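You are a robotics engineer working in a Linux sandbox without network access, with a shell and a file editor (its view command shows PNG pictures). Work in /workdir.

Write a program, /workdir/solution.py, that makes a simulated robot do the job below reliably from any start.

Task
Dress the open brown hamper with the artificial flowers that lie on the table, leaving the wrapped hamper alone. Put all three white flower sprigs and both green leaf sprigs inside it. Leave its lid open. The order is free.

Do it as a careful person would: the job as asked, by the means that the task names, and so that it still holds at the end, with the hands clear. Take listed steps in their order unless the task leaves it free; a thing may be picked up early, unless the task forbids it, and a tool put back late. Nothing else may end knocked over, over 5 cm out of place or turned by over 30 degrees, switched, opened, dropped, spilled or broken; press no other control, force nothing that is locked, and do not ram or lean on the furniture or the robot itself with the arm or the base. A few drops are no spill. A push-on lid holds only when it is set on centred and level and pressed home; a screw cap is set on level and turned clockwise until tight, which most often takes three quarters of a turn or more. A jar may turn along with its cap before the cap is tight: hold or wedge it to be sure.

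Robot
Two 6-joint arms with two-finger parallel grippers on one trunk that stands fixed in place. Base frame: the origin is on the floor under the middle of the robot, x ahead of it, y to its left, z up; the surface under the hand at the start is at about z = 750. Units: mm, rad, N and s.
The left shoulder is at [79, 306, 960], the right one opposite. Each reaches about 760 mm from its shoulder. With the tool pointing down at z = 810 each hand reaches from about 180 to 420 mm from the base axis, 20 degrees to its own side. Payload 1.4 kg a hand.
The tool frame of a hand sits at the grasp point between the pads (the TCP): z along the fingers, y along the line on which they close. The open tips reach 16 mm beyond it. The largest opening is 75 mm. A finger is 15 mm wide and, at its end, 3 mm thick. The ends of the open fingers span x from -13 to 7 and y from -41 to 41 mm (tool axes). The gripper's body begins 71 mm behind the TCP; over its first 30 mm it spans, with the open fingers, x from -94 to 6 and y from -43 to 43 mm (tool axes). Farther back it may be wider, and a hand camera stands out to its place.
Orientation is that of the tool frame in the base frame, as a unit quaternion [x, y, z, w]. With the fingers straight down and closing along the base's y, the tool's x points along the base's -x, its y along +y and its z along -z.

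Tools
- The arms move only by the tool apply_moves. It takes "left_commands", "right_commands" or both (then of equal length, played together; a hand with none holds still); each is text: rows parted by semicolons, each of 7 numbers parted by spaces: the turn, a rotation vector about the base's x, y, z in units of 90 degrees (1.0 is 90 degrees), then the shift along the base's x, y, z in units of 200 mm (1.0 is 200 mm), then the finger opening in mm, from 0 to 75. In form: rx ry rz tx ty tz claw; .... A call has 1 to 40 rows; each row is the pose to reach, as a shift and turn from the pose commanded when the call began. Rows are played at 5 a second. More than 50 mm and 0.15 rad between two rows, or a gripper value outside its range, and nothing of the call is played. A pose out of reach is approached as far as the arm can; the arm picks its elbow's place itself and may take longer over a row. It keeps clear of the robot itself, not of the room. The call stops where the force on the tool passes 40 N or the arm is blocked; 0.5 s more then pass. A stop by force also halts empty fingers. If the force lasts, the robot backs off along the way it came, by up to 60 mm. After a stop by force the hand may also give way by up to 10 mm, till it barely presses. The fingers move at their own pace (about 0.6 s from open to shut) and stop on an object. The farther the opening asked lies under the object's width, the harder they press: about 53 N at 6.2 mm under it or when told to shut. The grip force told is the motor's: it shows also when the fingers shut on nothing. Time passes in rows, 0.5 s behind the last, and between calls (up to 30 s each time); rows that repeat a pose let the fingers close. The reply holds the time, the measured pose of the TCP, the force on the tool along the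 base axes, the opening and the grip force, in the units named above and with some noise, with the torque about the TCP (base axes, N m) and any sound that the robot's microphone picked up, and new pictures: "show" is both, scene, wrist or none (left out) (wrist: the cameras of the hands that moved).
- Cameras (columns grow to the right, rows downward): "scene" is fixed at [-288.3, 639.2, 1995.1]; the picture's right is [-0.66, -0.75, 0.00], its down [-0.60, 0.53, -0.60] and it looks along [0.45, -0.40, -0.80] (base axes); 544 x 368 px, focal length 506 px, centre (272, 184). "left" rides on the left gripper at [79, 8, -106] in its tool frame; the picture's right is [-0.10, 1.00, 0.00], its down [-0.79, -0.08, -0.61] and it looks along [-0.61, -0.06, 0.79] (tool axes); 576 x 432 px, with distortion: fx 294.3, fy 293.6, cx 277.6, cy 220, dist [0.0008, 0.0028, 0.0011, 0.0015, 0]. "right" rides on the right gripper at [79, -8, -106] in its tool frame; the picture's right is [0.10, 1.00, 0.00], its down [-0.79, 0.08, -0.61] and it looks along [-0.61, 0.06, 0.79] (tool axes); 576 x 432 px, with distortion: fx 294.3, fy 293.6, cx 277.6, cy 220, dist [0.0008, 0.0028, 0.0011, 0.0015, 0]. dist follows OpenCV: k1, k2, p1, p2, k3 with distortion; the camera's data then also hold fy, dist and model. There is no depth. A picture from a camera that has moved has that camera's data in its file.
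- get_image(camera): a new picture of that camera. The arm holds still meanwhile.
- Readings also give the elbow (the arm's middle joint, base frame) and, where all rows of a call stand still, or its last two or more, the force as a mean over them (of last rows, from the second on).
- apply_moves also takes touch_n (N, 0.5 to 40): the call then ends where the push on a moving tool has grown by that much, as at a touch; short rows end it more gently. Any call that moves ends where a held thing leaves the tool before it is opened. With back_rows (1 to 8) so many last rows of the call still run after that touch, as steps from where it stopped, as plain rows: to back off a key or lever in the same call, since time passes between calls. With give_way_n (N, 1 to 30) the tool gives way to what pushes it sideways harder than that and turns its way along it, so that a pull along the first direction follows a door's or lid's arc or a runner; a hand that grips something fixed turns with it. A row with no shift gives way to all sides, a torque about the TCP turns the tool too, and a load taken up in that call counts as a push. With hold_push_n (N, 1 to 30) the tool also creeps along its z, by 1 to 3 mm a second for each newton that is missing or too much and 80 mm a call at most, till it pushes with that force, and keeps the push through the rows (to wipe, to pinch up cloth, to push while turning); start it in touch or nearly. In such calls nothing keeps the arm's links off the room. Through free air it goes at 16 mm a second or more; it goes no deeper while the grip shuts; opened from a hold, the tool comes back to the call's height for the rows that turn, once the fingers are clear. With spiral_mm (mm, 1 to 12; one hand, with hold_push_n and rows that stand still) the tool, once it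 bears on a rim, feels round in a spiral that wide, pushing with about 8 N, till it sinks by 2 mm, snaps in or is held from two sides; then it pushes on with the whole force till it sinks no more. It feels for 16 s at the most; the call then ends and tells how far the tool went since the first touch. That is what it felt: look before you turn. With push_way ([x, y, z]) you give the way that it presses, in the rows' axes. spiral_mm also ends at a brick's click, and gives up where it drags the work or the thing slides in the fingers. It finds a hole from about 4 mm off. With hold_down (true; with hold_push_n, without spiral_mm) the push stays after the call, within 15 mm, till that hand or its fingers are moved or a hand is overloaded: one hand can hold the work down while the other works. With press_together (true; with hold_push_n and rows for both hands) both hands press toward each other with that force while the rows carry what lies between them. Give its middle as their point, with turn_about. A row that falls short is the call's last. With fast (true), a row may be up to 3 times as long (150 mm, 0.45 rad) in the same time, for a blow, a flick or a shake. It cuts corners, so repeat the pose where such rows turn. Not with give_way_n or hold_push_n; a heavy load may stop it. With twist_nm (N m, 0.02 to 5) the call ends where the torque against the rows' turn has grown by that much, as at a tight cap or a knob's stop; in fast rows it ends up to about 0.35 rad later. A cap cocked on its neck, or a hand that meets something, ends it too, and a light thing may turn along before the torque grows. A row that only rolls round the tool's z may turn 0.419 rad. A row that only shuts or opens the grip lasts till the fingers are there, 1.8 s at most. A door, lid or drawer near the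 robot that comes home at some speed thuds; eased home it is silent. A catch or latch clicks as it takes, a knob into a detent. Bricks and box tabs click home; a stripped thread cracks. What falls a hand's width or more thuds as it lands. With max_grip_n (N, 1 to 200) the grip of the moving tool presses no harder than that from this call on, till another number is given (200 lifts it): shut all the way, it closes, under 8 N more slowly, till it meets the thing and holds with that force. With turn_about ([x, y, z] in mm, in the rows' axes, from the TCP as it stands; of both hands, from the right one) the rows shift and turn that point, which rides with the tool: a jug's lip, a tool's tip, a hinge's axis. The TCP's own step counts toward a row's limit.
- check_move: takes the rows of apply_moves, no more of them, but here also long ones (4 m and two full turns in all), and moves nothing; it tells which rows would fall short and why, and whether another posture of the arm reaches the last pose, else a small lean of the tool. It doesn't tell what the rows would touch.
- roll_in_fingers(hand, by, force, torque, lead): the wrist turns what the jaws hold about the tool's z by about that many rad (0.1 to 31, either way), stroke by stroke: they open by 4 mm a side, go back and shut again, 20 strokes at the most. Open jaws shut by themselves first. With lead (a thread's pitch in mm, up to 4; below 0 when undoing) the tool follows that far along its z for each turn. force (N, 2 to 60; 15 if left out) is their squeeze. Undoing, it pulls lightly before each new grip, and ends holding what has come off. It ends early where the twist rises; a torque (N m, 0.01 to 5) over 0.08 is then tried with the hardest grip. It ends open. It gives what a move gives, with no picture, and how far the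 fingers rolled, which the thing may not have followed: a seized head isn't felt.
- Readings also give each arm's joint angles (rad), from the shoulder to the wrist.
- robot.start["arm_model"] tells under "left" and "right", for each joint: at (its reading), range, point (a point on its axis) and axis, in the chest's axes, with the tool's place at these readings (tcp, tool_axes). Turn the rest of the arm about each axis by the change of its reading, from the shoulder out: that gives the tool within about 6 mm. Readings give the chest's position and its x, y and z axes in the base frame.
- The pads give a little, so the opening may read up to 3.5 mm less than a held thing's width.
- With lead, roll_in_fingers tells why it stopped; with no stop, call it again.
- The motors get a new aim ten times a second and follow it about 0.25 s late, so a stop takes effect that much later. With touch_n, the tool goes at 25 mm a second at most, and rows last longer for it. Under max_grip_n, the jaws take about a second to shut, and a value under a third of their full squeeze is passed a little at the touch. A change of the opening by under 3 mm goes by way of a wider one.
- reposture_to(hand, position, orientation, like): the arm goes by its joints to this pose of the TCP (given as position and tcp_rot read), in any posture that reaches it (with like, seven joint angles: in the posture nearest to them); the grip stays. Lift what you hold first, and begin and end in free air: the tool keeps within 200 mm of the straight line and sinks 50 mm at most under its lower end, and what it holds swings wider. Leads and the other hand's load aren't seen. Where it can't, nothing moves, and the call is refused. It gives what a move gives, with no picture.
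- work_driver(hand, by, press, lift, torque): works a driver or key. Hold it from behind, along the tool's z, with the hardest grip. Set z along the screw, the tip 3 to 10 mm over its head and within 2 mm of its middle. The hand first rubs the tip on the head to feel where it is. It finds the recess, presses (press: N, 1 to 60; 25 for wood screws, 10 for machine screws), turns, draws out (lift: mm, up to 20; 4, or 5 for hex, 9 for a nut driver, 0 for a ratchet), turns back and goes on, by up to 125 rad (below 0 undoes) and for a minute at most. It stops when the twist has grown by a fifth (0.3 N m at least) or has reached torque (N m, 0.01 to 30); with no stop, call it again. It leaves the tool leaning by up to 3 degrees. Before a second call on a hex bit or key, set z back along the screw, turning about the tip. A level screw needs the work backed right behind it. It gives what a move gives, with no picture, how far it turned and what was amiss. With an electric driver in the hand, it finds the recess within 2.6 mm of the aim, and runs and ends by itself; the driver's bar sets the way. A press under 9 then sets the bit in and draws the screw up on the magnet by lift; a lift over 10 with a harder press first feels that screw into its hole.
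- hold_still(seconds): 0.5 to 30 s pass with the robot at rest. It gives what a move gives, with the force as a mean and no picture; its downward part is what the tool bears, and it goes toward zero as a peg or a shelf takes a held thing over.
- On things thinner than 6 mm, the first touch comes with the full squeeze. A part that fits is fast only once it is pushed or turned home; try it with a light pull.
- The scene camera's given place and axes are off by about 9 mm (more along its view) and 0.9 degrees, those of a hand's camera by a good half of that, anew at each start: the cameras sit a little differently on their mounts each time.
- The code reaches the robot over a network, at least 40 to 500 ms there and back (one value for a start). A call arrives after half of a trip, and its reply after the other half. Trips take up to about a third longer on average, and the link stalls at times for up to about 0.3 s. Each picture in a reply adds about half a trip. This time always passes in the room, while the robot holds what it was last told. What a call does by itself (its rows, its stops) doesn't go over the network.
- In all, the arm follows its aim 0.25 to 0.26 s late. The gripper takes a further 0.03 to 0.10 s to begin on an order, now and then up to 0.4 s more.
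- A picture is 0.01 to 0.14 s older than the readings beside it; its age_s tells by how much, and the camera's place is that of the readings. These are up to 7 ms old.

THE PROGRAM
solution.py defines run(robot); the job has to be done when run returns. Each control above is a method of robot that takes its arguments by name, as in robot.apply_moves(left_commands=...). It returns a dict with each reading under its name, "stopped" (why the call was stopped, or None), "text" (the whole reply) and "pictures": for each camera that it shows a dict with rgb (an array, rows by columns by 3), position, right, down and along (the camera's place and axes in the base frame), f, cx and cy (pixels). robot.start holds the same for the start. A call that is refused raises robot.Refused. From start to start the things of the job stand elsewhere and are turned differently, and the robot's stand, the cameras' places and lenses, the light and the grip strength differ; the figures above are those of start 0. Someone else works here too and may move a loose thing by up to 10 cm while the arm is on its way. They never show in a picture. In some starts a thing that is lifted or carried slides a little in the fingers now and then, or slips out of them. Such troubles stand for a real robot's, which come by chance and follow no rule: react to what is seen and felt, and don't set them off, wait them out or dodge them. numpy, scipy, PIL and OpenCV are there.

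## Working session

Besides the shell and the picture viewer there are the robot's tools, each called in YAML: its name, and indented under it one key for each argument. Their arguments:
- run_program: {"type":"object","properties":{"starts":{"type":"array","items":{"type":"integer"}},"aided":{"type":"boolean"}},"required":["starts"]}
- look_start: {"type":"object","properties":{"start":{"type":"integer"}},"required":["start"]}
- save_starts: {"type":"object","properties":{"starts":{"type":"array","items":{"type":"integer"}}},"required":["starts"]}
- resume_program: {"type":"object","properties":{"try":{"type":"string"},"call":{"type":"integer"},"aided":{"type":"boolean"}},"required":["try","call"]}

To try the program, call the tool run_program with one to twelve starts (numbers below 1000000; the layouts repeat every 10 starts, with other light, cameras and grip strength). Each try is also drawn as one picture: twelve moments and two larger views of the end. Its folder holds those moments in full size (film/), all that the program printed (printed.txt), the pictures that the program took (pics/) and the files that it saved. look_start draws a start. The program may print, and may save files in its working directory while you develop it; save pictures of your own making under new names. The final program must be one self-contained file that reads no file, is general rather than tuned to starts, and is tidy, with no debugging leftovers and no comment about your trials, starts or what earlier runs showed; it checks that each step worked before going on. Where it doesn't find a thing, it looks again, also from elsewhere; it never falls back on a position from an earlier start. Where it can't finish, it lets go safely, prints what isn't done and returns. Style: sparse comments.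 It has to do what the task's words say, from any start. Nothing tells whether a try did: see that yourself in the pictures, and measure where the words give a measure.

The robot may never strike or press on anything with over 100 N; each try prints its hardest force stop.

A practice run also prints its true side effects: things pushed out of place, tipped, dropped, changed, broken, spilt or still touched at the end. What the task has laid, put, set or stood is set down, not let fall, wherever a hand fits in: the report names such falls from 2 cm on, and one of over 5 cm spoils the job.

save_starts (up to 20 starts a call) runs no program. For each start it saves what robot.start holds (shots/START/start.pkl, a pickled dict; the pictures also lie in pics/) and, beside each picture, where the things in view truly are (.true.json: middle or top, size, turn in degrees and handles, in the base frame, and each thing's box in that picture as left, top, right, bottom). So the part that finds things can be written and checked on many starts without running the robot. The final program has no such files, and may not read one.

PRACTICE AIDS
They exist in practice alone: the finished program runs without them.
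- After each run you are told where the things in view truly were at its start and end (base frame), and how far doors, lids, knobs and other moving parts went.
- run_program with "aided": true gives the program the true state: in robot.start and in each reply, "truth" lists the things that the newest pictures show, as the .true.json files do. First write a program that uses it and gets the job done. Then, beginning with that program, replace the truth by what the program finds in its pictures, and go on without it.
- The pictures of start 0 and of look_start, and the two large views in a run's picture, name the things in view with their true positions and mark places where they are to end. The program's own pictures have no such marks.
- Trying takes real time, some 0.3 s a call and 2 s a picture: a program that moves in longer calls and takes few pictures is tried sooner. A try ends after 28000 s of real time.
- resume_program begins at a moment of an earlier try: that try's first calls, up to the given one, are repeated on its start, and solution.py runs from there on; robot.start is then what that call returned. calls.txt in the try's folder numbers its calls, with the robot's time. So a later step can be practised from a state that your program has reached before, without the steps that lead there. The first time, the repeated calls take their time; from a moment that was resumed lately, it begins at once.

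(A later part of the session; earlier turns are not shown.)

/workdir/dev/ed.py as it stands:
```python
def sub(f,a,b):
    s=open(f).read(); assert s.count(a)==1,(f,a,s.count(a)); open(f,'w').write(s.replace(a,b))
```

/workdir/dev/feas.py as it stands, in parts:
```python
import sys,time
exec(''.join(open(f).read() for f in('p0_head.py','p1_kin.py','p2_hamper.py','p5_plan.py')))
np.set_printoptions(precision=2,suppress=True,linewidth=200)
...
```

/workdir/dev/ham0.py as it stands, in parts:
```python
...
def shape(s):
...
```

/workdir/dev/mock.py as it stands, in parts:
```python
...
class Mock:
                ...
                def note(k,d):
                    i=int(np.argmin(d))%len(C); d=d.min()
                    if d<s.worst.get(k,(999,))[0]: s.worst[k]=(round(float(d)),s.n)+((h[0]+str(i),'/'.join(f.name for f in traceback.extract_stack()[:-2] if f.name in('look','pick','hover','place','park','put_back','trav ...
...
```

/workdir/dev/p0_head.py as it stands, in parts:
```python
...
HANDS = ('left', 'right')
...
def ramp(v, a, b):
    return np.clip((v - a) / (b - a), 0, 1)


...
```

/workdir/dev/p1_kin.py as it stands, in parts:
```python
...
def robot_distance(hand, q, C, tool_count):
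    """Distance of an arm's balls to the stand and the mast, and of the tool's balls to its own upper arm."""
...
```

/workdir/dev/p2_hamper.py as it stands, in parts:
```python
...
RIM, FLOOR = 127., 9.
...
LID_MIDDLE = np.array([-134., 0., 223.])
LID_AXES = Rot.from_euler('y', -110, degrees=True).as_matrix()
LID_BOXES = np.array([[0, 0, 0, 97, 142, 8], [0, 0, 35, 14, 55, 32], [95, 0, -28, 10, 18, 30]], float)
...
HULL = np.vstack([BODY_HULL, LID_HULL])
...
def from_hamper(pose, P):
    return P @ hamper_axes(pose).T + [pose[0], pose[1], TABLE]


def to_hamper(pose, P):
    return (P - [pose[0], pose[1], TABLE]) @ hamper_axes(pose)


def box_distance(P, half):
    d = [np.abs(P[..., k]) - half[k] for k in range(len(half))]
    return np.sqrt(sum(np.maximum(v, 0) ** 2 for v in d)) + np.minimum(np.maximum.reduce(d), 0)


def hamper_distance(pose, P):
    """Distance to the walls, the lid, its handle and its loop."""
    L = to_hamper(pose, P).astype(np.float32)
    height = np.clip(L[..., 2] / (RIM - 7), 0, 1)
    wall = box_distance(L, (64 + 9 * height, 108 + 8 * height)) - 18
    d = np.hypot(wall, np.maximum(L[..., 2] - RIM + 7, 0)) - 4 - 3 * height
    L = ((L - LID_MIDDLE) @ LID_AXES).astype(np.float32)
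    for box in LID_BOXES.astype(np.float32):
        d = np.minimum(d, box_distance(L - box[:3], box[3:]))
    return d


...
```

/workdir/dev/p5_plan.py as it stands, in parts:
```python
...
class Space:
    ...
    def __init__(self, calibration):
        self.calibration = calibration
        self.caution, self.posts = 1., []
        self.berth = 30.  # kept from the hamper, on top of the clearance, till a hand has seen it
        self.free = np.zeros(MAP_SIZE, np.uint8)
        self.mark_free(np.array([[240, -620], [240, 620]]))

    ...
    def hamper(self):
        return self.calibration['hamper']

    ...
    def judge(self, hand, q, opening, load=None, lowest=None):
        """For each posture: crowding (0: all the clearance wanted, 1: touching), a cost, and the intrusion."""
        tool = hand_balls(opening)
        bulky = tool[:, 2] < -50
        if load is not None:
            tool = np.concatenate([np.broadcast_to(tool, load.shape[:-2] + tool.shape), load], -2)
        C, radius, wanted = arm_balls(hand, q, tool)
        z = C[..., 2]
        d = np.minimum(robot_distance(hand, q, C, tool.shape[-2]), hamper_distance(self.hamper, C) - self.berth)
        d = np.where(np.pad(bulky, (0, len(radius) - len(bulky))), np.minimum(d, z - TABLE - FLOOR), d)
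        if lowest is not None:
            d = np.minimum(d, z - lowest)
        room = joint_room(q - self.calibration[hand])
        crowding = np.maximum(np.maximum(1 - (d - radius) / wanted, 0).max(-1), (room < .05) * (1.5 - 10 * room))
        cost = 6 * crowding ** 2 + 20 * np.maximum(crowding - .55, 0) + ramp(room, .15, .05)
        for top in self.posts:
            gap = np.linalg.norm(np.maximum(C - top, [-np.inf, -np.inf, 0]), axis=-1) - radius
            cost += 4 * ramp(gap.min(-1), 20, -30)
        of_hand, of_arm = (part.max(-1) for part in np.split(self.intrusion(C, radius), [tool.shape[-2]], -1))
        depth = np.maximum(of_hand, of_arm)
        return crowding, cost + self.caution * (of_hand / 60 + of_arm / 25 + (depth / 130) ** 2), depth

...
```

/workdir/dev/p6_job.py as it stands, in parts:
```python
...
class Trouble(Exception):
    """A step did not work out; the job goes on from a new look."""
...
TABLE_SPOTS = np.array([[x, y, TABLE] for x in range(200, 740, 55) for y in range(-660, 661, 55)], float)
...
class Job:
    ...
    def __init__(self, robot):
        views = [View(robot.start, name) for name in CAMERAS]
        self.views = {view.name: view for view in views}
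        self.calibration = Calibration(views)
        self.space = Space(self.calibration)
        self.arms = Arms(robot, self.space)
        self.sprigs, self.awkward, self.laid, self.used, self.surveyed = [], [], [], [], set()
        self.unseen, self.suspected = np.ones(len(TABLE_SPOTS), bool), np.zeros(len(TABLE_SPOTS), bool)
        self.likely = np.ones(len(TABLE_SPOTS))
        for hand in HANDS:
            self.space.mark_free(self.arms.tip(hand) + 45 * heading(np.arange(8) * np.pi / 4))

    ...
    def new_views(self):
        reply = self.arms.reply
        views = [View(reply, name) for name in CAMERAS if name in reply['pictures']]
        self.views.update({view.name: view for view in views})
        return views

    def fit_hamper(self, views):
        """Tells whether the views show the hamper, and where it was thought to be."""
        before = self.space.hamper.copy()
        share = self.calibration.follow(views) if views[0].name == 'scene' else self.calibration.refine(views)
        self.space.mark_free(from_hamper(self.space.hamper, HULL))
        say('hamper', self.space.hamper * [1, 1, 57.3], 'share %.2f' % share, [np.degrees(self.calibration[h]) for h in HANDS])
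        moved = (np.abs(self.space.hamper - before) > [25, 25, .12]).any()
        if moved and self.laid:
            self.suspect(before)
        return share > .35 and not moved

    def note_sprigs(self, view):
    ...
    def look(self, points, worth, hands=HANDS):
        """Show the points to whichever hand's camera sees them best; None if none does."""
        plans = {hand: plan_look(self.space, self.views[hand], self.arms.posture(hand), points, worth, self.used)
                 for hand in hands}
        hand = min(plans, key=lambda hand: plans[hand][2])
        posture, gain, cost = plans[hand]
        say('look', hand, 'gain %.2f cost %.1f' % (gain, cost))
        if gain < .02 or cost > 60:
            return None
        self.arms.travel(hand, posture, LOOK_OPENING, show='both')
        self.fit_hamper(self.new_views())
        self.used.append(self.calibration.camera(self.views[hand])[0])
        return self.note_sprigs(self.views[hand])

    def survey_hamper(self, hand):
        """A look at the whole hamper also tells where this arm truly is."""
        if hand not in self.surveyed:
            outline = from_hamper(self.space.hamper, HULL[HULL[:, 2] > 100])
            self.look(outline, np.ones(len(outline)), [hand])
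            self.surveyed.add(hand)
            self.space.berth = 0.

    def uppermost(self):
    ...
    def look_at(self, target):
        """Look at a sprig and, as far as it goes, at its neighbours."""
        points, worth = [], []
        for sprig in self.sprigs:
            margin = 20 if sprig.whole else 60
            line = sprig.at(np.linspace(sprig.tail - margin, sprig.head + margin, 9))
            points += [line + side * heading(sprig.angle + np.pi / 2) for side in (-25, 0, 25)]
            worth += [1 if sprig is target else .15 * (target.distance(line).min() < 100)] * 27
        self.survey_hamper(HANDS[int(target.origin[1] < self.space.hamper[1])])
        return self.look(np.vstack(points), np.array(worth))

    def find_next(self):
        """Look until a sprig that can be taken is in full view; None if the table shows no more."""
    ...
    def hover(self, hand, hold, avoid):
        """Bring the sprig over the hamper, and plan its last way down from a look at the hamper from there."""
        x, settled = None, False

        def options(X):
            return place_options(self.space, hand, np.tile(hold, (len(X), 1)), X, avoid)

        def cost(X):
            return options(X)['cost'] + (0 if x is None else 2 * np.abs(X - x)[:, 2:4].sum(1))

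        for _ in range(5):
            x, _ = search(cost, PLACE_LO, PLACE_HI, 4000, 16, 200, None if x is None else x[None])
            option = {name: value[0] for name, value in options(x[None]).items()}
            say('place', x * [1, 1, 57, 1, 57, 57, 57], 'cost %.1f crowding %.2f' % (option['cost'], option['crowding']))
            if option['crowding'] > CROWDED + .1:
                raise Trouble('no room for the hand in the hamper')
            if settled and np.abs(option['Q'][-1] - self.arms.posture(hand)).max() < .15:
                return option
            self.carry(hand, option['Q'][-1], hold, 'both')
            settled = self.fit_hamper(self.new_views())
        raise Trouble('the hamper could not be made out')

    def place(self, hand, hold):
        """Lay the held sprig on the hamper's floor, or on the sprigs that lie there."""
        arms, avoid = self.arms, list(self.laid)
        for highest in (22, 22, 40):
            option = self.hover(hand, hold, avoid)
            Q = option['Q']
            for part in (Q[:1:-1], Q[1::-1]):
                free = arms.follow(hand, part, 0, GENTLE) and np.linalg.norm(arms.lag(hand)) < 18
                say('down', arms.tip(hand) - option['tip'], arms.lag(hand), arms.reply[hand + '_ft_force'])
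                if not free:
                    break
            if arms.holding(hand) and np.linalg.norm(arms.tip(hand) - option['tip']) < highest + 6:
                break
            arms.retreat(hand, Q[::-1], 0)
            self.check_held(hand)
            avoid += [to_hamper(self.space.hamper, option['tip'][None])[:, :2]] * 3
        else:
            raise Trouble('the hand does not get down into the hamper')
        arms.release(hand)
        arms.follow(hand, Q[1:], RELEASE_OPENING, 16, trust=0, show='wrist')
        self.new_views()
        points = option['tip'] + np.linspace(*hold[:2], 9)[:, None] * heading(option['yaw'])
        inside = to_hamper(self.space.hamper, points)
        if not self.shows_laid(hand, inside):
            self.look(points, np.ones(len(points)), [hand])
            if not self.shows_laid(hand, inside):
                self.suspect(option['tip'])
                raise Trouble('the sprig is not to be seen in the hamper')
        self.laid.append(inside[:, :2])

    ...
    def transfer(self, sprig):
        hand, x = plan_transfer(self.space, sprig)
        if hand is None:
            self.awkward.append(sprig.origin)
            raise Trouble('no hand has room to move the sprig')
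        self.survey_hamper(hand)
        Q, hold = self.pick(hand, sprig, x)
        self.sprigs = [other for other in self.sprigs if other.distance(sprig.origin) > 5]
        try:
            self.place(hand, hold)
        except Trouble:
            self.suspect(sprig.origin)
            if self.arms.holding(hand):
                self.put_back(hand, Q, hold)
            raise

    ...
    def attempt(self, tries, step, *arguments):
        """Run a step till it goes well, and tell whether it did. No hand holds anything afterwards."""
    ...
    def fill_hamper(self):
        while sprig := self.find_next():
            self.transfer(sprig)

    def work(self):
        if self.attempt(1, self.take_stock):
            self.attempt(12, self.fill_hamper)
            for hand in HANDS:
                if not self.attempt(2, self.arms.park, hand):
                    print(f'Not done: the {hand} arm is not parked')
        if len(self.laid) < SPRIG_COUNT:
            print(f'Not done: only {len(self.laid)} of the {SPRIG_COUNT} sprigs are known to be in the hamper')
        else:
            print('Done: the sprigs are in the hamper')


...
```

```bash
cd /workdir/dev; cat mock.py; cat events.py; cat batch.py; cat build.py; cat devtail.py
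```

```text
"""A crude stand-in for the robot, to try the program's logic on other layouts."""
import pickle,sys,time,copy,traceback,glob,io,contextlib
exec('\n\n'.join(open(f).read() for f in sorted(glob.glob('/workdir/dev/p[0-9]_*.py'))))
np.set_printoptions(precision=1,suppress=True,linewidth=250)
Sprig.__repr__ = lambda s: f"<{s.at((s.tail+s.head)/2)[:2].round()} a{np.degrees(s.angle)%360:.0f} L{s.head-s.tail:.0f} st{s.neck-s.tail:.0f} r{s.room}{' W' if s.whole else ''}>"
from sheet import sheet
HP={0:(304,102,-169),1:(398,138,-153),2:(400,134,-177),3:(453,121,93),4:(422,-1,-27),5:(467,49,-145),6:(453,45,-166),7:(445,81,-122),8:(391,136,-161),9:(423,13,-154)}
SH={0:(0,0),1:(50,0),2:(50,0),3:(50,50),4:(100,-50),5:(150,0),6:(150,0),7:(100,-50),8:(50,0),9:(100,-50)}
TS=(((378,400),48,182,127,1),((400,352),-90,159,120,1),((340,-252),-3,180,135,1),((356,-150),-90,167,128,0),((419,-289),4,212,160,0))
BOXES=dict(organiser=((525,270,750),(720,440,1050)),wrapped=((520,-330,750),(720,-80,930)),tin=((455,-510,750),(535,-430,860)),jar=((460,-590,750),(530,-520,855)))
class Refused(Exception): pass
class Mock:
    Refused=Refused
    def __init__(s,layout,seed,hamper=None,events=()):
        s.rng=np.random.default_rng(seed); s.tmpl=pickle.load(open(f'/workdir/shots/{layout}/start.pkl','rb'))
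        s.sh=np.r_[SH[layout%10],0]; h=hamper or HP[layout%10]; s.hamper=np.array([h[0],h[1],np.radians(h[2])],float)
        s.sprigs=[]
        for c,y,L,st,w in TS:
            a=np.radians(y-90); s.sprigs.append(dict(tail=np.r_[c,TABLE+3]+s.sh-heading(a)*L/2,way=heading(a),L=L,st=st,white=w,state='table'))
        s.dq={h:np.radians(s.rng.normal(size=6)*[.5,.5,.5,1.2,1.2,1.2]) for h in HANDS}
        s.cmd={h:read_pose(s.tmpl,h) for h in HANDS}; s.q={h:inverse(h,*s.cmd[h]) for h in HANDS}
        s.open={h:75. for h in HANDS}; s.held={h:None for h in HANDS}; s.t=0; s.n=0; s.pics=[]; s.worst={}; s.events=list(events); s.falls=[]
        s.V={n:View(s.tmpl,n) for n in('scene',)+HANDS}; s.serr=s.rng.normal(size=6)*([.008]*3+[5]*3)
        s.slack=np.radians([.25,.45,.5,.5,.6,.6]); s.start=s.reply(('scene',)+HANDS,None)
    def true(s,h): return s.q[h]+s.dq[h]
    def render(s,name):
        v=s.V[name]; cam=nudged(v.given,s.serr) if name=='scene' else v.hand_camera(s.true(name))
        im=np.full((v.size[1],v.size[0],3),110,np.uint8)
        def poly(P,col):
            P=np.asarray(P,float); d=(P-cam[0])@cam[1][:,2]; f,b=P[d>25],P[d<=25]
            if not len(f): return
            if len(b):
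                t=((d[d>25]-25)[:,None]/(d[d>25][:,None]-d[d<=25][None]))[...,None]; f=np.vstack([f,(f[:,None]+t*(b[None]-f[:,None])).reshape(-1,3)])
            l=(f-cam[0])@cam[1]; uv=l[:,:2]/l[:,2:]*v.focal+v.centre
            cv2.fillConvexPoly(im,cv2.convexHull((uv*4).astype(np.int32)),col,cv2.LINE_AA,2)
        def box(lo,hi): return np.array([[x,y,z] for x in(lo[0],hi[0]) for y in(lo[1],hi[1]) for z in(lo[2],hi[2])])+s.sh
        def ball(c,r,col):
            l=(c-cam[0])@cam[1]
            if l[2]>40: cv2.circle(im,tuple(((l[:2]/l[2]*v.focal+v.centre)*4).astype(int).tolist()),int(4*r*v.focal[0]/l[2]),col,-1,cv2.LINE_AA,2)
        def sprig(p):
            side=unit(np.cross(p['way'],UP)); up=np.cross(side,p['way'])
            def rod(a,b,r): poly([e+r*(np.cos(k)*side+np.sin(k)*up) for e in(a,b) for k in np.arange(6)*1.047],(62,92,48))
            n=p['tail']+p['way']*p['st']; rod(p['tail'],n,2.3)
            for y in((-11,11) if p['white'] else (0,)):
                c=p['tail']+p['way']*(p['L']-11)+side*y+up*5; rod(n,c,.7); ball(c,11,(62,100,40))
                if p['white']: ball(c+up*3,7,(200,205,210))
        poly(box((190,-900,750),(950,640,750)),(195,195,195))
        for p in s.sprigs:
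            if p['state']=='table': sprig(p)
        poly(box(*BOXES['wrapped']),(160,135,118)); poly(box(*BOXES['tin']),(200,110,150)); poly(box(*BOXES['organiser']),(185,185,190))
        for part in (BODY_HULL,LID_HULL): poly(from_hamper(s.hamper,part),(140,88,50))
        for p in s.sprigs:
            if p['state']=='in':
                e=to_hamper(s.hamper,cam[0]); m=to_hamper(s.hamper,p['tail']+p['way']*p['L']/2); c=m+(e-m)*(RIM-m[2])/(e[2]-m[2])
                if e[2]<RIM or (abs(c[0])<85 and abs(c[1])<130): sprig(p)
            elif p['state']!='table': sprig(p)
        for h in HANDS:
            if h==name:
                f=forward(h,s.true(h)); w=s.open[h]/2
                fi=np.array([[6,w,16],[-4,w,16],[6,w+3,16],[6,w,-71],[6,w+23,-60],[6,w+23,-71],[-94,w,-62]])
                for part in(fi,fi*[1,-1,1],np.array([[x,y,z] for x in(6,-94) for y in(-50,50) for z in(-66,-85)])): poly(f['p']+part@f['R'].T,(55,55,56))
            else:
                for c,r,_ in zip(*arm_balls(h,s.true(h),hand_balls(s.open[h]))): ball(c,r,(60,60,60))
        im=(cv2.GaussianBlur(im,(0,0),.6)+s.rng.normal(size=im.shape)*2).clip(0,255).astype(np.uint8)
        g=v.given if name=='scene' else v.hand_camera(s.q[name])
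        pic=dict(s.tmpl['pictures'][name]); pic.update(rgb=im,position=g[0],right=g[1][:,0],down=g[1][:,1],along=g[1][:,2]); s.pics.append((f'{s.n}{name[0]}',im))
        return pic
    def reply(s,cams,stopped):
        r=dict(time=s.t,stopped=stopped,text='',pictures={c:s.render(c) for c in cams})
        for h in HANDS:
            f=forward(h,s.q[h]); r.update({h+'_position':f['p'],h+'_tcp_rot':Rot.from_matrix(f['R']).as_quat(),h+'_grip_width':s.open[h],h+'_ft_force':np.zeros(3),h+'_grasp_force':0})
        return r
    def drop(s,h):
        p=s.held[h][0]; s.held[h]=None; m=p['tail']+p['way']*p['L']/2; l=to_hamper(s.hamper,m)
        inside=abs(l[0])<85 and abs(l[1])<130; z=TABLE+3+FLOOR*inside; s.falls.append(round(m[2]-z))
        p['way']=unit(p['way']*[1,1,0]); m[2]=z; p['tail']=m-p['way']*p['L']/2; p['state']='in' if inside else 'table'
    def apply_moves(s,left_commands=None,right_commands=None,show='none',touch_n=None,**k):
        s.n+=1; stopped=None
        rows={h:np.array([[float(v) for v in r.split()] for r in t.split(';')]) for h,t in zip(HANDS,(left_commands,right_commands)) if t}
        for h,R in rows.items():
            Z=np.vstack([np.zeros(7),R]); assert len(R)<=40 and (R[:,6]>=0).all() and (R[:,6]<=75).all()
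            r=Rot.from_rotvec(Z[:,:3]*np.pi/2)
            if np.linalg.norm(np.diff(Z[:,3:6],axis=0),axis=1).max()*200>50 or (r[1:]*r[:-1].inv()).magnitude().max()>.15: raise Refused('row too long')
        c0=dict(s.cmd)
        for i in range(len(next(iter(rows.values())))):
            for h,R in rows.items():
                row=R[i]; old=s.cmd[h]; s.cmd[h]=c0[h][0]+row[3:6]*200,Rot.from_rotvec(row[:3]*np.pi/2).as_matrix()@c0[h][1]
                s.t+=max(.2,np.linalg.norm(s.cmd[h][0]-old[0])/25 if touch_n else 0)/len(rows)
                aim=inverse(h,*s.cmd[h]); s.worst['joint']=min(s.worst.get('joint',9),round(float(min((aim-Q_LO).min(),(Q_HI-aim).min(),aim[2]-FORE_BEND))*100))
                s.q[h]=np.clip(np.clip(s.q[h],aim-s.slack,aim+s.slack),Q_LO,Q_HI)
                f=forward(h,s.true(h)); tip=f['p']+f['R']@TIP; l=to_hamper(s.hamper,tip); floor=TABLE+FLOOR*(abs(l[0])<85 and abs(l[1])<130)
                if tip[2]<floor:
                    s.q[h]=inverse(h,f['p']+UP*(floor-tip[2]),f['R'])-s.dq[h]; f=forward(h,s.true(h)); tip=f['p']+f['R']@TIP
                if s.held[h]:
                    p,t,w=s.held[h]; p['tail']=f['p']+f['R']@t; p['way']=f['R']@w
                    if row[6]>4: s.drop(h)
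                if not s.held[h]:
                    new=np.clip(row[6],s.open[h]-25,s.open[h]+25)
                    if new<3<s.open[h]:
                        for p in s.sprigs:
                            a=dot(tip-p['tail'],p['way']); d=(p['tail']+p['way']*a-tip)@f['R']
                            if 0<a<p['st'] and abs(d[0])<12 and abs(d[1])<s.wide/2-1 and -12<d[2]<1:
                                p['tail']=p['tail']-f['R'][:,1]*d[1]; p['state']='held'; s.held[h]=(p,(p['tail']-f['p'])@f['R'],p['way']@f['R']); new=2.7; break
                    if new>=s.open[h]: s.wide=new
                    elif row[6]>3: s.wide=row[6]
                    s.open[h]=new
                C,r,_=arm_balls(h,s.true(h),hand_balls(s.open[h]))
                if s.held[h]:
                    p=s.held[h][0]; C=np.vstack([C,p['tail']+p['way']*np.linspace(0,p['L']-12,12)[:,None]]); r=np.r_[r,[2]*11,12]
                def note(k,d):
                    i=int(np.argmin(d))%len(C); d=d.min()
                    if d<s.worst.get(k,(999,))[0]: s.worst[k]=(round(float(d)),s.n)+((h[0]+str(i),'/'.join(f.name for f in traceback.extract_stack()[:-2] if f.name in('look','pick','hover','place','park','put_back','travel')),str(C[i].round().astype(int))) if d<12-10*(k=='hamper') else ())
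                note('self',(robot_distance(h,s.true(h),C[:38],25)-r[:38])); note('hamper',(hamper_distance(s.hamper,C)-r))
                for k,(lo,hi) in BOXES.items():
                    lo,hi=np.array(lo)+s.sh,np.array(hi)+s.sh; note(k,(box_distance(C-(lo+hi)/2,(hi-lo)/2)-r))
                C2,r2,_=arm_balls(other_hand(h),s.true(other_hand(h)),hand_balls(s.open[other_hand(h)])); note('arms',(np.linalg.norm(C[:,None]-C2,axis=-1)-r[:,None]-r2).min())
                for e in list(s.events):
                    res=e(s,h,tip)
                    if res: s.events.remove(e)
                    if isinstance(res,str): stopped=res
            if stopped: break
        s.t+=.9
        if stopped: say('STOP',stopped)
        return s.reply(dict(none=(),wrist=tuple(rows),scene=('scene',),both=('scene',)+tuple(rows))[show],stopped)
def move_sprig(k,d,turn=0):
    def e(s,h,tip):
        p=s.sprigs[k]
        if p['state']=='table' and np.linalg.norm(tip-p['tail']-p['way']*p['L']/2)<d[2]:
            m=p['tail']+p['way']*p['L']/2+np.r_[d[:2],0]; p['way']=Rot.from_rotvec(UP*turn).apply(p['way']); p['tail']=m-p['way']*p['L']/2; say('EVENT moved sprig',k); return True
    return e
def move_hamper(d,k=0,when='held'):
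    def e(s,h,tip):
        if sum(p['state']=='in' for p in s.sprigs)==k and (s.held[h] and tip[2]>TABLE+70 if when=='held' else s.n>=when):
            for hh in HANDS:
                C,r,_=arm_balls(hh,s.true(hh),hand_balls(s.open[hh]))
                if min((hamper_distance(s.hamper+x,C)-r).min() for x in(0,d))<30: return
            for p in s.sprigs:
                if p['state']=='in': p['tail']=p['tail']+np.r_[d[:2],0]
            s.hamper=s.hamper+d; say('EVENT moved hamper'); return True
    return e
def slip(k,z):
    def e(s,h,tip):
        if s.held[h] and sum(p['state']=='in' for p in s.sprigs)==k and tip[2]>TABLE+z:
            s.drop(h); s.open[h]=0; return 'held thing left'
    return e
M=None
def say(*a): print(f"[{M.n} t{M.t:.0f}]",*a)
def trial(layout,seed,hamper=None,events=(),quiet=False):
    global M,RNG
    RNG=np.random.default_rng(seed)
    M=Mock(layout,seed,hamper,events); t=time.time(); out=io.StringIO()
    with contextlib.redirect_stdout(out if quiet else sys.stdout):
        try: run(M)
        except Exception: traceback.print_exc()
    extra=[l for l in out.getvalue().splitlines() if not l.startswith('[')]
    print('RESULT',layout,seed,hamper,[p['state'] for p in M.sprigs].count('in'),'t%.0f calls %d pics %d cpu %.0f'%(M.t,M.n,len(M.pics),time.time()-t),M.worst,'falls',M.falls,extra,flush=True)
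    return M
if __name__=='__main__':
    for a in sys.argv[1:]: trial(int(a),int(a),quiet=len(sys.argv)>2)
    sheet([p for _,p in M.pics[:36]],'/workdir/viz/a.png',cols=6,scale=.5,labels=[l for l,_ in M.pics])
import sys
from mock import *
rng=np.random.default_rng(int(sys.argv[1])); only=[int(a) for a in sys.argv[3:]]
def lines(sh): return [np.r_[c,TABLE+3]+np.r_[sh,0]+np.linspace(-L/2,L/2,15)[:,None]*heading(np.radians(y-90)) for c,y,L,_,_ in TS]
def free(P,sh,m=5): return all(box_distance(P-(np.array(lo)+hi)/2-np.r_[sh,0],(np.array(hi)-lo)/2).min()>m for lo,hi in BOXES.values())
for n in range(int(sys.argv[2])):
    lay=int(rng.integers(10)); sh=SH[lay]; h=HP[lay]; pose=np.array([h[0],h[1],np.radians(h[2])]); kind=n%3
    while True:
        d=rng.uniform(40,100)*heading(rng.uniform(0,7)); turn=rng.uniform(-.35,.35); Ls=lines(sh)
        if kind==0:
            k=int(rng.integers(5)); P=Ls.pop(k); m=P.mean(0); P=m+d+Rot.from_rotvec(UP*turn).apply(P-m)
            if hamper_distance(pose,P).min()>25 and not in_hamper(pose,P).any() and free(P,sh,15) and P[:,0].min()>200+sh[0] and np.linalg.norm(P[:,None]-np.vstack(Ls),axis=-1).min()>20:
                tr=rng.choice([60,110,200,300]); ev=move_sprig(k,(d[0],d[1],tr),turn); txt=f'sprig {k} {d[:2].round()} {turn:.2f} {tr}'; break
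        elif kind==1:
            dd=np.r_[d[:2],turn]; P=np.vstack(Ls); q=pose+dd
            if hamper_distance(q,P).min()>20 and not in_hamper(q,P).any() and free(from_hamper(q,HULL),sh) and from_hamper(q,BODY_HULL)[:,0].min()>175+sh[0]:
                k=int(rng.choice([0,0,1,3])); when=['held',1,4][rng.integers(3)]; ev=move_hamper(dd,k,when); txt=f'hamper {dd[:2].round()} {turn:.2f} {k} {when}'; break
        else:
            k,z=int(rng.integers(5)),int(rng.choice([20,60,120,200,250])); ev=slip(k,z); txt=f'slip {k} {z}'; break
    seed=int(rng.integers(1000))
    if only and n not in only: continue
    print(n,txt,end=' '); M=trial(lay,seed,events=[ev],quiet=not only)
if only: P=[p for p in M.pics if p[0][-1]!="s"][-24:]; sheet([p for _,p in P],"/workdir/viz/a.png",cols=6,scale=.55,labels=[l for l,_ in P])
import sys
from mock import *
import mock
rng=np.random.default_rng(int(sys.argv[1]))
for k in range(int(sys.argv[2])):
    lay=int(rng.integers(10))
    for _ in range(1000):
        sh=SH[lay]; h=(int(rng.uniform(290,370)+sh[0]),int(rng.uniform(20,140)+sh[1]),int(rng.uniform(-180,180)))
        pose=np.array([h[0],h[1],np.radians(h[2])])
        P=np.vstack([np.r_[c,TABLE+3]+np.r_[sh,0]+np.linspace(-L/2,L/2,9)[:,None]*heading(np.radians(y-90)) for c,y,L,_,_ in TS])
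        H=from_hamper(pose,HULL)
        ok=hamper_distance(pose,P).min()>20 and not in_hamper(pose,P).any() and from_hamper(pose,BODY_HULL)[:,0].min()>175+sh[0]
        ok&=all(box_distance(H-(np.array(lo)+hi)/2-np.r_[sh,0],(np.array(hi)-lo)/2).min()>5 for lo,hi in BOXES.values())
        st=pickle.load(open(f'/workdir/shots/{lay}/start.pkl','rb')) if ok else None
        if ok:
            for hand in HANDS:
                C,r,_=arm_balls(hand,inverse(hand,*read_pose(st,hand)),hand_balls(75)); ok&=(hamper_distance(pose,C)-r).min()>20
        if ok: break
    trial(lay,int(rng.integers(1000)),hamper=h,quiet=True)
import sys,re,glob,os
os.chdir(os.path.dirname(os.path.abspath(__file__)))
parts=[open(f).read().strip('\n') for f in sorted(glob.glob('p[0-9]_*.py'))]
src='\n\n\n'.join(parts)+'\n'
if 'final' in sys.argv:
    src=''.join(l for l in src.splitlines(True) if not l.lstrip().startswith('say('))
else:
    src+=open('devtail.py').read()
compile(src,'s','exec')
open('../solution.py','w').write(src)
print(len(src.splitlines()),'lines')


import pickle, time, traceback
np.set_printoptions(precision=1, suppress=True, linewidth=250)
Sprig.__repr__ = lambda s: f"<{s.at((s.tail+s.head)/2)[:2].round()} a{np.degrees(s.angle)%360:.0f} L{s.head-s.tail:.0f} st{s.neck-s.tail:.0f} r{s.room}{' W' if s.whole else ''}>"
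REC = None
def say(*a):
    print(f"[{len(REC.log)-1} t{REC.t:.0f}]", *a, file=open('say.txt', 'a'))
class Rec:
    def __init__(s, robot):
        s.r = robot; s.log = [('start', {}, robot.start)]; s.start = robot.start; s.Refused = robot.Refused; s.t = 0
    def __getattr__(s, n):
        f = getattr(s.r, n)
        def g(**k):
            out = f(**k); s.log.append((n, k, out)); s.t = out.get('time', s.t)
            if out.get('stopped'): say('STOP', out['stopped'][:200]); print(len(s.log)-1, out['stopped'][:130])
            if 'sound' in out.get('text', '').lower() and 'thud' in out['text']: say('SOUND thud')
            return out
        return g
_run = run
def run(robot):
    global REC
    REC = Rec(robot)
    try:
        _run(REC)
    finally:
        pickle.dump(REC.log, open('log.pkl', 'wb'))
```

```bash
cd /workdir/dev; cp -r ../dev /workdir/dev_bak4 2>/dev/null; cat ed.py; cat post.py; cat picks.py; cat innov.py; ls ../runs | tail -30 | tr '\n' ' '
```

```text
def sub(f,a,b):
    s=open(f).read(); assert s.count(a)==1,(f,a,s.count(a)); open(f,'w').write(s.replace(a,b))
from lib import *
d='/workdir/runs/024_start21423/pics/'
S=load(3); V={h:View(S,h) for h in HANDS}
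def posture(n):
    h=n.split('_')[1]; j=json.load(open(d+n+'.json')); Rc=np.stack([j[k] for k in('right','down','along')],1)
    R=Rot.from_matrix(Rc@V[h].mount[1].T).as_matrix(); p=np.array(j['position'])-R@V[h].mount[0]
    return h,inverse(h,p,R)
pose=np.array([453,121,np.radians(93)])
for n in('003_right','049_left','051_left','052_left'):
    h,q=posture(n); C,r,w=arm_balls(h,q,hand_balls(4)); g=hamper_distance(pose,C)-r; i=np.argsort(g)[:3]
    print(n,'q',np.degrees(q).round(),'tcp',forward(h,q)['p'],[(int(k),C[k].round(),round(g[k])) for k in i])
h,a=posture('049_left'); b=posture('051_left')[1]
for t in np.linspace(0,1,11):
    C,r,w=arm_balls(h,a+t*(b-a),hand_balls(4)); g=hamper_distance(pose,C)-r; k=np.argmin(g); print('%.1f'%t,k,C[k].round(),round(g[k]),end=' | ')
from lib import *
for d in sys.argv[1:]:
    s=int(d.split('start')[1]); L=pickle.load(open(d+'/log.pkl','rb')); out=[]; was={h:False for h in HANDS}; w={h:[] for h in HANDS}
    for i,(n,k,r) in enumerate(L):
        for h in HANDS:
            t=k.get(h+'_commands')
            if not t: continue
            shut=float(t.split()[-1])==0
            if shut: w[h].append(r[h+'_grip_width'])
            if shut and not was[h]:
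                p,R=read_pose(r,h); tip=(p+R@TIP)[:2]; best=[]
                for j,(c,y,Ln) in enumerate(TS):
                    a=np.radians(y-90); dd=np.r_[tip-np.add(c,SH[s%10]),0]; best.append((abs(dd@heading(a+np.pi/2))+max(abs(dd@heading(a))-Ln/2,0),j,dd@heading(a),dd@heading(a+np.pi/2),np.degrees(np.arctan2(R[1,1],R[0,1])-a)%180-90))
                b=min(best); out.append('#%d al%.0f ac%.0f t%.0f'%b[1:])
            if was[h] and not shut: out[-1]+=' w%.1f-%.1f'%(min(w[h]),max(w[h])); w[h]=[]
            was[h]=shut
    print(d[-11:],' | '.join(out))
from lib import *
import glob,re
first,later,absol=[],[],[]
for d in sorted(glob.glob('/workdir/runs/0*_start*')):
    if d[-11:]=='006_start27' or int(d.split('/')[-1][:3])<6 or d.split('/')[-1][:3] in('017','018'): continue
    try: L=pickle.load(open(d+'/log.pkl','rb')); S=open(d+'/say.txt').read().splitlines()
    except Exception: continue
    prev=None; seen=set(); s=int(d.split('start')[1])
    for l in S:
        if '] locate' in l:
            v=[float(x) for x in re.findall(r'-?\d+\.?\d*',l.split('locate')[1])]; prev=None
        if '] hamper [' not in l: continue
        i=int(l[1:].split()[0]); v=np.array([float(x) for x in re.findall(r'-?\d+\.?\d*',l.split('hamper')[1])])
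        st=dict(pose=v[:3]*[1,1,1/57.3],left=np.radians(v[4:10]),right=np.radians(v[10:16]))
        h=[h for h in HANDS if L[i][1].get(h+'_commands')][0]; q=inverse(h,*read_pose(L[i][2],h))
        if prev is not None:
            P=[to_hamper(a['pose'],arm_balls(h,q+a[h],hand_balls(4))[0][:25]) for a in(prev,st)]
            (later if h in seen else first).append(np.linalg.norm(P[0]-P[1],axis=1).max())
        seen.add(h); prev=st
    if prev: absol.append(np.linalg.norm(herr(prev['pose'],s)[:2]))
for n,a in(('first view of 2nd hand',first),('later',later),('absolute',absol)): print(n,len(a),np.percentile(a,[50,90,99,100]))
014_start61 014_start64 014_start67 014_start70 014_start78 015_start81 015_start86 015_start89 016_start89 017_start89 018_start89 019_start2010 019_start3121 019_start4232 019_start5343 019_start6454 020_start10898 020_start11909 020_start7565 020_start8676 020_start9787 021_start9787 022_start9787 023_start9787 024_start20317 024_start21423 024_start22534 024_start23640 024_start24751 025_start21423 
```

```bash
cd /workdir/dev; export OMP_NUM_THREADS=1; python3 - <<'E'
from ed import sub
sub('innov.py',"h=[h for h in HANDS if L[i][1].get(h+'_commands')][0]; q=","h=[h for h in HANDS if i<len(L) and L[i][1].get(h+'_commands')]\n        if not h: continue\n        h=h[0]; q=")
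sub('innov.py',"int(d.split('/')[-1][:3])<6 or d.split('/')[-1][:3] in('017','018')","int(d.split('/')[-1][:3])<6 or d.split('/')[-1][:3] in('016','017','018','022','023')")
E
time python3 innov.py
```

```text
first view of 2nd hand 32 [13.1 17.7 24.  25.1]
later 602 [ 2.   5.7 12.  14.7]
absolute 32 [ 6.5  9.7 16.7 19.4]
real	0m2.411s
user	0m0.932s
sys	0m0.937s
```

```bash
cd /workdir/dev; export OMP_NUM_THREADS=1; python3 - <<'E'
from ed import sub
sub('p2_hamper.py','''def hamper_distance(pose, P):
    """Distance to the walls, the lid, its handle and its loop."""
    L = to_hamper(pose, P).astype(np.float32)
    height = np.clip(L[..., 2] / (RIM - 7), 0, 1)
    wall = box_distance(L, (64 + 9 * height, 108 + 8 * height)) - 18
    d = np.hypot(wall, np.maximum(L[..., 2] - RIM + 7, 0)) - 4 - 3 * height
    L = ((L - LID_MIDDLE) @ LID_AXES).astype(np.float32)
    for box in LID_BOXES.astype(np.float32):
        d = np.minimum(d, box_distance(L - box[:3], box[3:]))
    return d
''','''def hamper_distances(pose, P):
    """Distance to the walls, and to the lid with its handle and its loop."""
    L = to_hamper(pose, P).astype(np.float32)
    height = np.clip(L[..., 2] / (RIM - 7), 0, 1)
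    wall = box_distance(L, (64 + 9 * height, 108 + 8 * height)) - 18
    wall = np.hypot(wall, np.maximum(L[..., 2] - RIM + 7, 0)) - 4 - 3 * height
    L = ((L - LID_MIDDLE) @ LID_AXES).astype(np.float32)
    return wall, np.minimum.reduce([box_distance(L - box[:3], box[3:]) for box in LID_BOXES.astype(np.float32)])
''')
sub('p5_plan.py',"self.berth = 30.  # kept from the hamper, on top of the clearance, till a hand has seen it","self.berth = dict.fromkeys(HANDS, 30.)  # kept from the hamper, on top of the clearance, till the hand sees it")
sub('p5_plan.py','''        d = np.minimum(robot_distance(hand, q, C, tool.shape[-2]), hamper_distance(self.hamper, C) - self.berth)
''','''        wall, lid = (d - self.berth[hand] for d in hamper_distances(self.hamper, C))
        d = np.minimum.reduce([robot_distance(hand, q, C, tool.shape[-2]), wall, lid])
''')
sub('p5_plan.py','''        for top in self.posts:
''','''        for distance, wide, weight in ((lid, 65, 5 if lowest else 2), (wall, 50, 2 if lowest else 0)):
            cost += weight * ramp((distance - radius).min(-1), wide, 10) ** 2
        for top in self.posts:
''')
sub('p6_job.py','''        if hand not in self.surveyed:
            outline = from_hamper(self.space.hamper, HULL[HULL[:, 2] > 100])
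            self.look(outline, np.ones(len(outline)), [hand])
            self.surveyed.add(hand)
            self.space.berth = 0.
''','''        outline = from_hamper(self.space.hamper, HULL[HULL[:, 2] > 100])
        self.look(outline, np.ones(len(outline)), [hand])
''')
sub('p6_job.py','''        self.survey_hamper(HANDS[int(target.origin[1] < self.space.hamper[1])])
''','')
sub('p6_job.py','''        self.survey_hamper(hand)
        Q, hold''','''        Q, hold''')
sub('p6_job.py',"self.sprigs, self.awkward, self.laid, self.used, self.surveyed = [], [], [], [], set()","self.sprigs, self.awkward, self.laid, self.used = [], [], [], []")
E
grep -n "hamper_distance\b" *.py | grep -v "^p[0-9]" | cut -c1-80
```

```text
batch.py:12:        ok=hamper_distance(pose,P).min()>20 and not in_hamper(pose,P
batch.py:17:                C,r,_=arm_balls(hand,inverse(hand,*read_pose(st,hand
events.py:12:            if hamper_distance(pose,P).min()>25 and not in_hamper(p
events.py:16:            if hamper_distance(q,P).min()>20 and not in_hamper(q,P)
feas2.py:8:    if hamper_distance(sp.hamper,P).min()<40 or from_hamper(sp.hamper
mock.py:113:                note('self',(robot_distance(h,s.true(h),C[:38],25)-r
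mock.py:136:                if min((hamper_distance(s.hamper+x,C)-r).min() for x
post.py:10:    h,q=posture(n); C,r,w=arm_balls(h,q,hand_balls(4)); g=hamper_dist
post.py:14:    C,r,w=arm_balls(h,a+t*(b-a),hand_balls(4)); g=hamper_distance(pos
t6.py:12:        tool=np.vstack([hand_balls(0),load]); C,r,w=arm_balls(h,q,tool)
```

```bash
cd /workdir/runs; cat 0{08,09,10,11,12,13,14,15}_*/say.txt 025*/say.txt 2>/dev/null | grep -o "share [0-9.]*" | awk '{print $2}' | sort -n | awk '{a[NR]=$1} END{print NR,a[1],a[2],a[3],a[int(NR*.01)],a[int(NR*.05)],a[int(NR*.5)]}'; cat 025*/say.txt | cut -c1-200 | head -30
```

```text
555 0.00 0.00 0.00 0.00 0.00 0.92
[0 t0] locate [448.4 118.9   1.7] 0.42435975931584835
[0 t0] found [<[401. 497.] a318 L86 st64 r22>]
[0 t0] found [<[ 470. -244.] a274 L210 st151 r22 W>, <[ 390. -206.] a269 L181 st133 r22 W>, <[ 400. -105.] a177 L180 st124 r22>]
[0 t0] look right gain 0.90 cost -17.6
[0 t0] path -0.00 -0.00 0.00
[1 t9] path 0.01 0.00 0.03
[2 t15] hamper [463.1 122.1  92.6] share 0.86 [array([ 0.3,  0.1, -0.1,  0.3, -0.4, -1.7]), array([-0.5, -0.7, -0.5,  0.6, -0.5,  1.1])]
[2 t15] found []
[2 t15] look right gain 0.92 cost -17.9
[2 t15] path -0.00 -0.00 0.00
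[3 t22] hamper [465.2 119.5  92.4] share 0.85 [array([ 0.3,  0.1, -0.1,  0.3, -0.6, -1.8]), array([-0.4, -0.8, -0.6,  0.3, -0.4,  1.4])]
[3 t22] found [<[ 474. -252.] a274 L218 st157 r22 W>, <[ 394. -211.] a269 L180 st136 r22 W>, <[ 402. -110.] a179 L184 st123 r22>]
[3 t22] transfer right <[ 394. -211.] a269 L180 st136 r22 W> [52.1  0.5 -7.7  2.   1.4] cost 1.5 False 0
[3 t22] path -0.00 -0.00 0.00
[4 t30] hamper [466.1 119.   92.3] share 0.71 [array([ 0.3,  0.1, -0.1,  0.3, -0.6, -1.8]), array([-0.5, -0.8, -0.6,  0.3, -0.4,  1.5])]
[4 t30] match -10 0.05 [61. 54. 48. 44. 14. 36. 53. 58. 65. 72. 77.]
[4 t30] again (array([-7.6, 10.3,  0. ]), -1)
[5 t34] hamper [466.1 119.   92.3] share 0.00 [array([ 0.3,  0.1, -0.1,  0.3, -0.6, -1.8]), array([-0.5, -0.8, -0.6,  0.3, -0.4,  1.5])]
[5 t34] match -2 0.09 [65. 59. 54. 49. 36. 10. 44. 49. 55. 61. 67.]
[5 t34] again (array([0.1, 2. , 0. ]), 0)
[5 t34] low [-5.9 -1.9 29.7] offset -8.0
[6 t36] pressed [-3.9 -0.6  5.4] [-3.3 -0.8 19.4] [-6.3, -3.8, 18.7]
[7 t37] eased [-3.8 -0.5  1.6] [0.4, -2.1, 7.2]
[8 t39] grip 2.7 [-9.8 -0.1  1.5]
[9 t41] place [ 11.9   4.2 -23.3   0.6  -2.1 -15.2  10.6] cost 1.5 crowding 0.37
[9 t41] path 0.13 0.13 2.00
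[12 t58] hamper [468.4 123.7  92.7] share 0.88 [array([ 0.3,  0.1, -0.1,  0.1, -0.6, -2.1]), array([-0.8, -0. , -0.5, -0.2, -0.4,  1.4])]
[12 t58] place [ 12.3   4.2 -23.6   0.6  -2.3 -15.2   6.5] cost 1.3 crowding 0.37
[12 t58] path 0.13 0.00 0.00
[13 t61] hamper [468.9 124.1  92.7] share 0.93 [array([ 0.3,  0.1, -0.1,  0.1, -0.6, -2.2]), array([-0.9, -0.1, -0.5, -0.2, -0.5,  1.4])]
```

```bash
cd /workdir/runs; for f in 0{08,09,10,11,12,13,14,15}_*/say.txt 025*/say.txt; do awk '/\] look /{l=1} /\] (transfer|place) /{l=0} /\] hamper \[/{ if(l){match($0,/share [0-9.]+/); print substr($0,RSTART+6,RLENGTH-6)}; l=0}' $f; done | sort -n | awk '{a[NR]=$1} END{print NR,a[1],a[2],a[3],a[int(NR*.05)],a[int(NR*.5)]}'
```

```text
221 0.63 0.64 0.66 0.78 0.92awk: fatal: cannot open file `009_*/say.txt' for reading: No such file or directory
awk: fatal: cannot open file `010_*/say.txt' for reading: No such file or directory
awk: fatal: cannot open file `011_*/say.txt' for reading: No such file or directory
```

```bash
cd /workdir/dev; export OMP_NUM_THREADS=1; python3 - <<'E'
from ed import sub
sub('p6_job.py','''        outline = from_hamper(self.space.hamper, HULL[HULL[:, 2] > 100])
        self.look(outline, np.ones(len(outline)), [hand])
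''','''        outline = from_hamper(self.space.hamper, HULL[HULL[:, 2] > 100])
        if self.look(outline, np.ones(len(outline)), [hand]) is None or not self.settled:
            raise Trouble(f'the {hand} camera could not make out the hamper')
        self.space.berth[hand] = 0.
''')
sub('p6_job.py','''        """Tells whether the views show the hamper, and where it was thought to be."""
''','''        """The hamper counts as settled if the views show it, and where it was thought to be."""
''')
sub('p6_job.py','''        return share > .35 and not moved
''','''        self.settled = share > .35 and not moved
''')
sub('p6_job.py',"        x, settled = None, False\n","        x, self.settled = None, False\n")
sub('p6_job.py',"            if settled and np.abs","            if self.settled and np.abs")
sub('p6_job.py',"            settled = self.fit_hamper(self.new_views())\n","            self.fit_hamper(self.new_views())\n")
sub('p6_job.py',"        self.likely = np.ones(len(TABLE_SPOTS))\n","        self.likely = np.ones(len(TABLE_SPOTS))\n        self.settled, self.blocked = False, 0\n")
sub('p6_job.py','''        else:
            raise Trouble('the hand does not get down into the hamper')''','''        else:
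            self.blocked += 1
            raise Trouble('the hand does not get down into the hamper')''')
sub('p6_job.py',"        while sprig := self.find_next():\n","        while self.blocked < 2 and (sprig := self.find_next()):\n")
sub('p6_job.py','''            self.attempt(12, self.fill_hamper)
''','''            for hand in HANDS:
                self.attempt(3, self.survey_hamper, hand)
            self.attempt(12, self.fill_hamper)
''')
sub('mock.py',"from sheet import sheet\n","from sheet import sheet\ndef hamper_distance(pose,P): return np.minimum(*hamper_distances(pose,P))\n")
sub('mock.py',"note('hamper',(hamper_distance(s.hamper,C)-r))","note('wall',(hamper_distances(s.hamper,C)[0]-r)); note('lid',(hamper_distances(s.hamper,C)[1]-r))")
sub('mock.py',"if d<12-10*(k=='hamper') else ()","if d<12-10*(k=='wall')+10*(k=='lid') else ()")
E
grep -n "exec\|hamper_dist" lib.py
time python3 mock.py 0 3 4 7
```

```text
3:exec('\n\n'.join(open(f).read() for f in sorted(glob.glob('/workdir/dev/p[0-9]_*.py'))))
RESULT 0 0 None 5 t279 calls 83 pics 49 cpu 62 {'joint': 9, 'self': (32, 20), 'wall': (12, 79), 'lid': (39, 58), 'organiser': (22, 2), 'wrapped': (32, 1), 'tin': (43, 73), 'jar': (129, 73), 'arms': (174, 19)} falls [3, 5, 1, 2, 6] ['Done: the sprigs are in the hamper']
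RESULT 3 3 None 5 t277 calls 85 pics 47 cpu 55 {'joint': 9, 'self': (40, 2), 'wall': (13, 82), 'lid': (14, 14, 'r8', 'place/hover/travel', '[ 452 -107  952]'), 'organiser': (43, 43), 'wrapped': (39, 75), 'tin': (39, 77), 'jar': (126, 77), 'arms': (234, 15)} falls [9, 4, 7, 9, 9] ['Done: the sprigs are in the hamper']
RESULT 4 4 None 5 t305 calls 93 pics 49 cpu 58 {'joint': 6, 'self': (39, 4), 'wall': (14, 74), 'lid': (22, 71), 'organiser': (16, 66), 'wrapped': (46, 12), 'tin': (44, 84), 'jar': (128, 84), 'arms': (315, 4)} falls [5, 6, 5, 9, 5] ['Done: the sprigs are in the hamper']
RESULT 7 7 None 5 t291 calls 88 pics 49 cpu 81 {'joint': 9, 'self': (23, 40), 'wall': (13, 83), 'lid': (11, 62, 'l16', 'place/hover/travel', '[520 301 967]'), 'organiser': (10, 47, 'l49', 'place/hover/travel', '[ 603  325 1043]'), 'wrapped': (56, 79), 'tin': (44, 79), 'jar': (129, 78), 'arms': (270, 31)} falls [5, 1, 4, 3, 5] ['Done: the sprigs are in the hamper']
real	4m17.574s
user	4m7.117s
sys	0m7.229s
```

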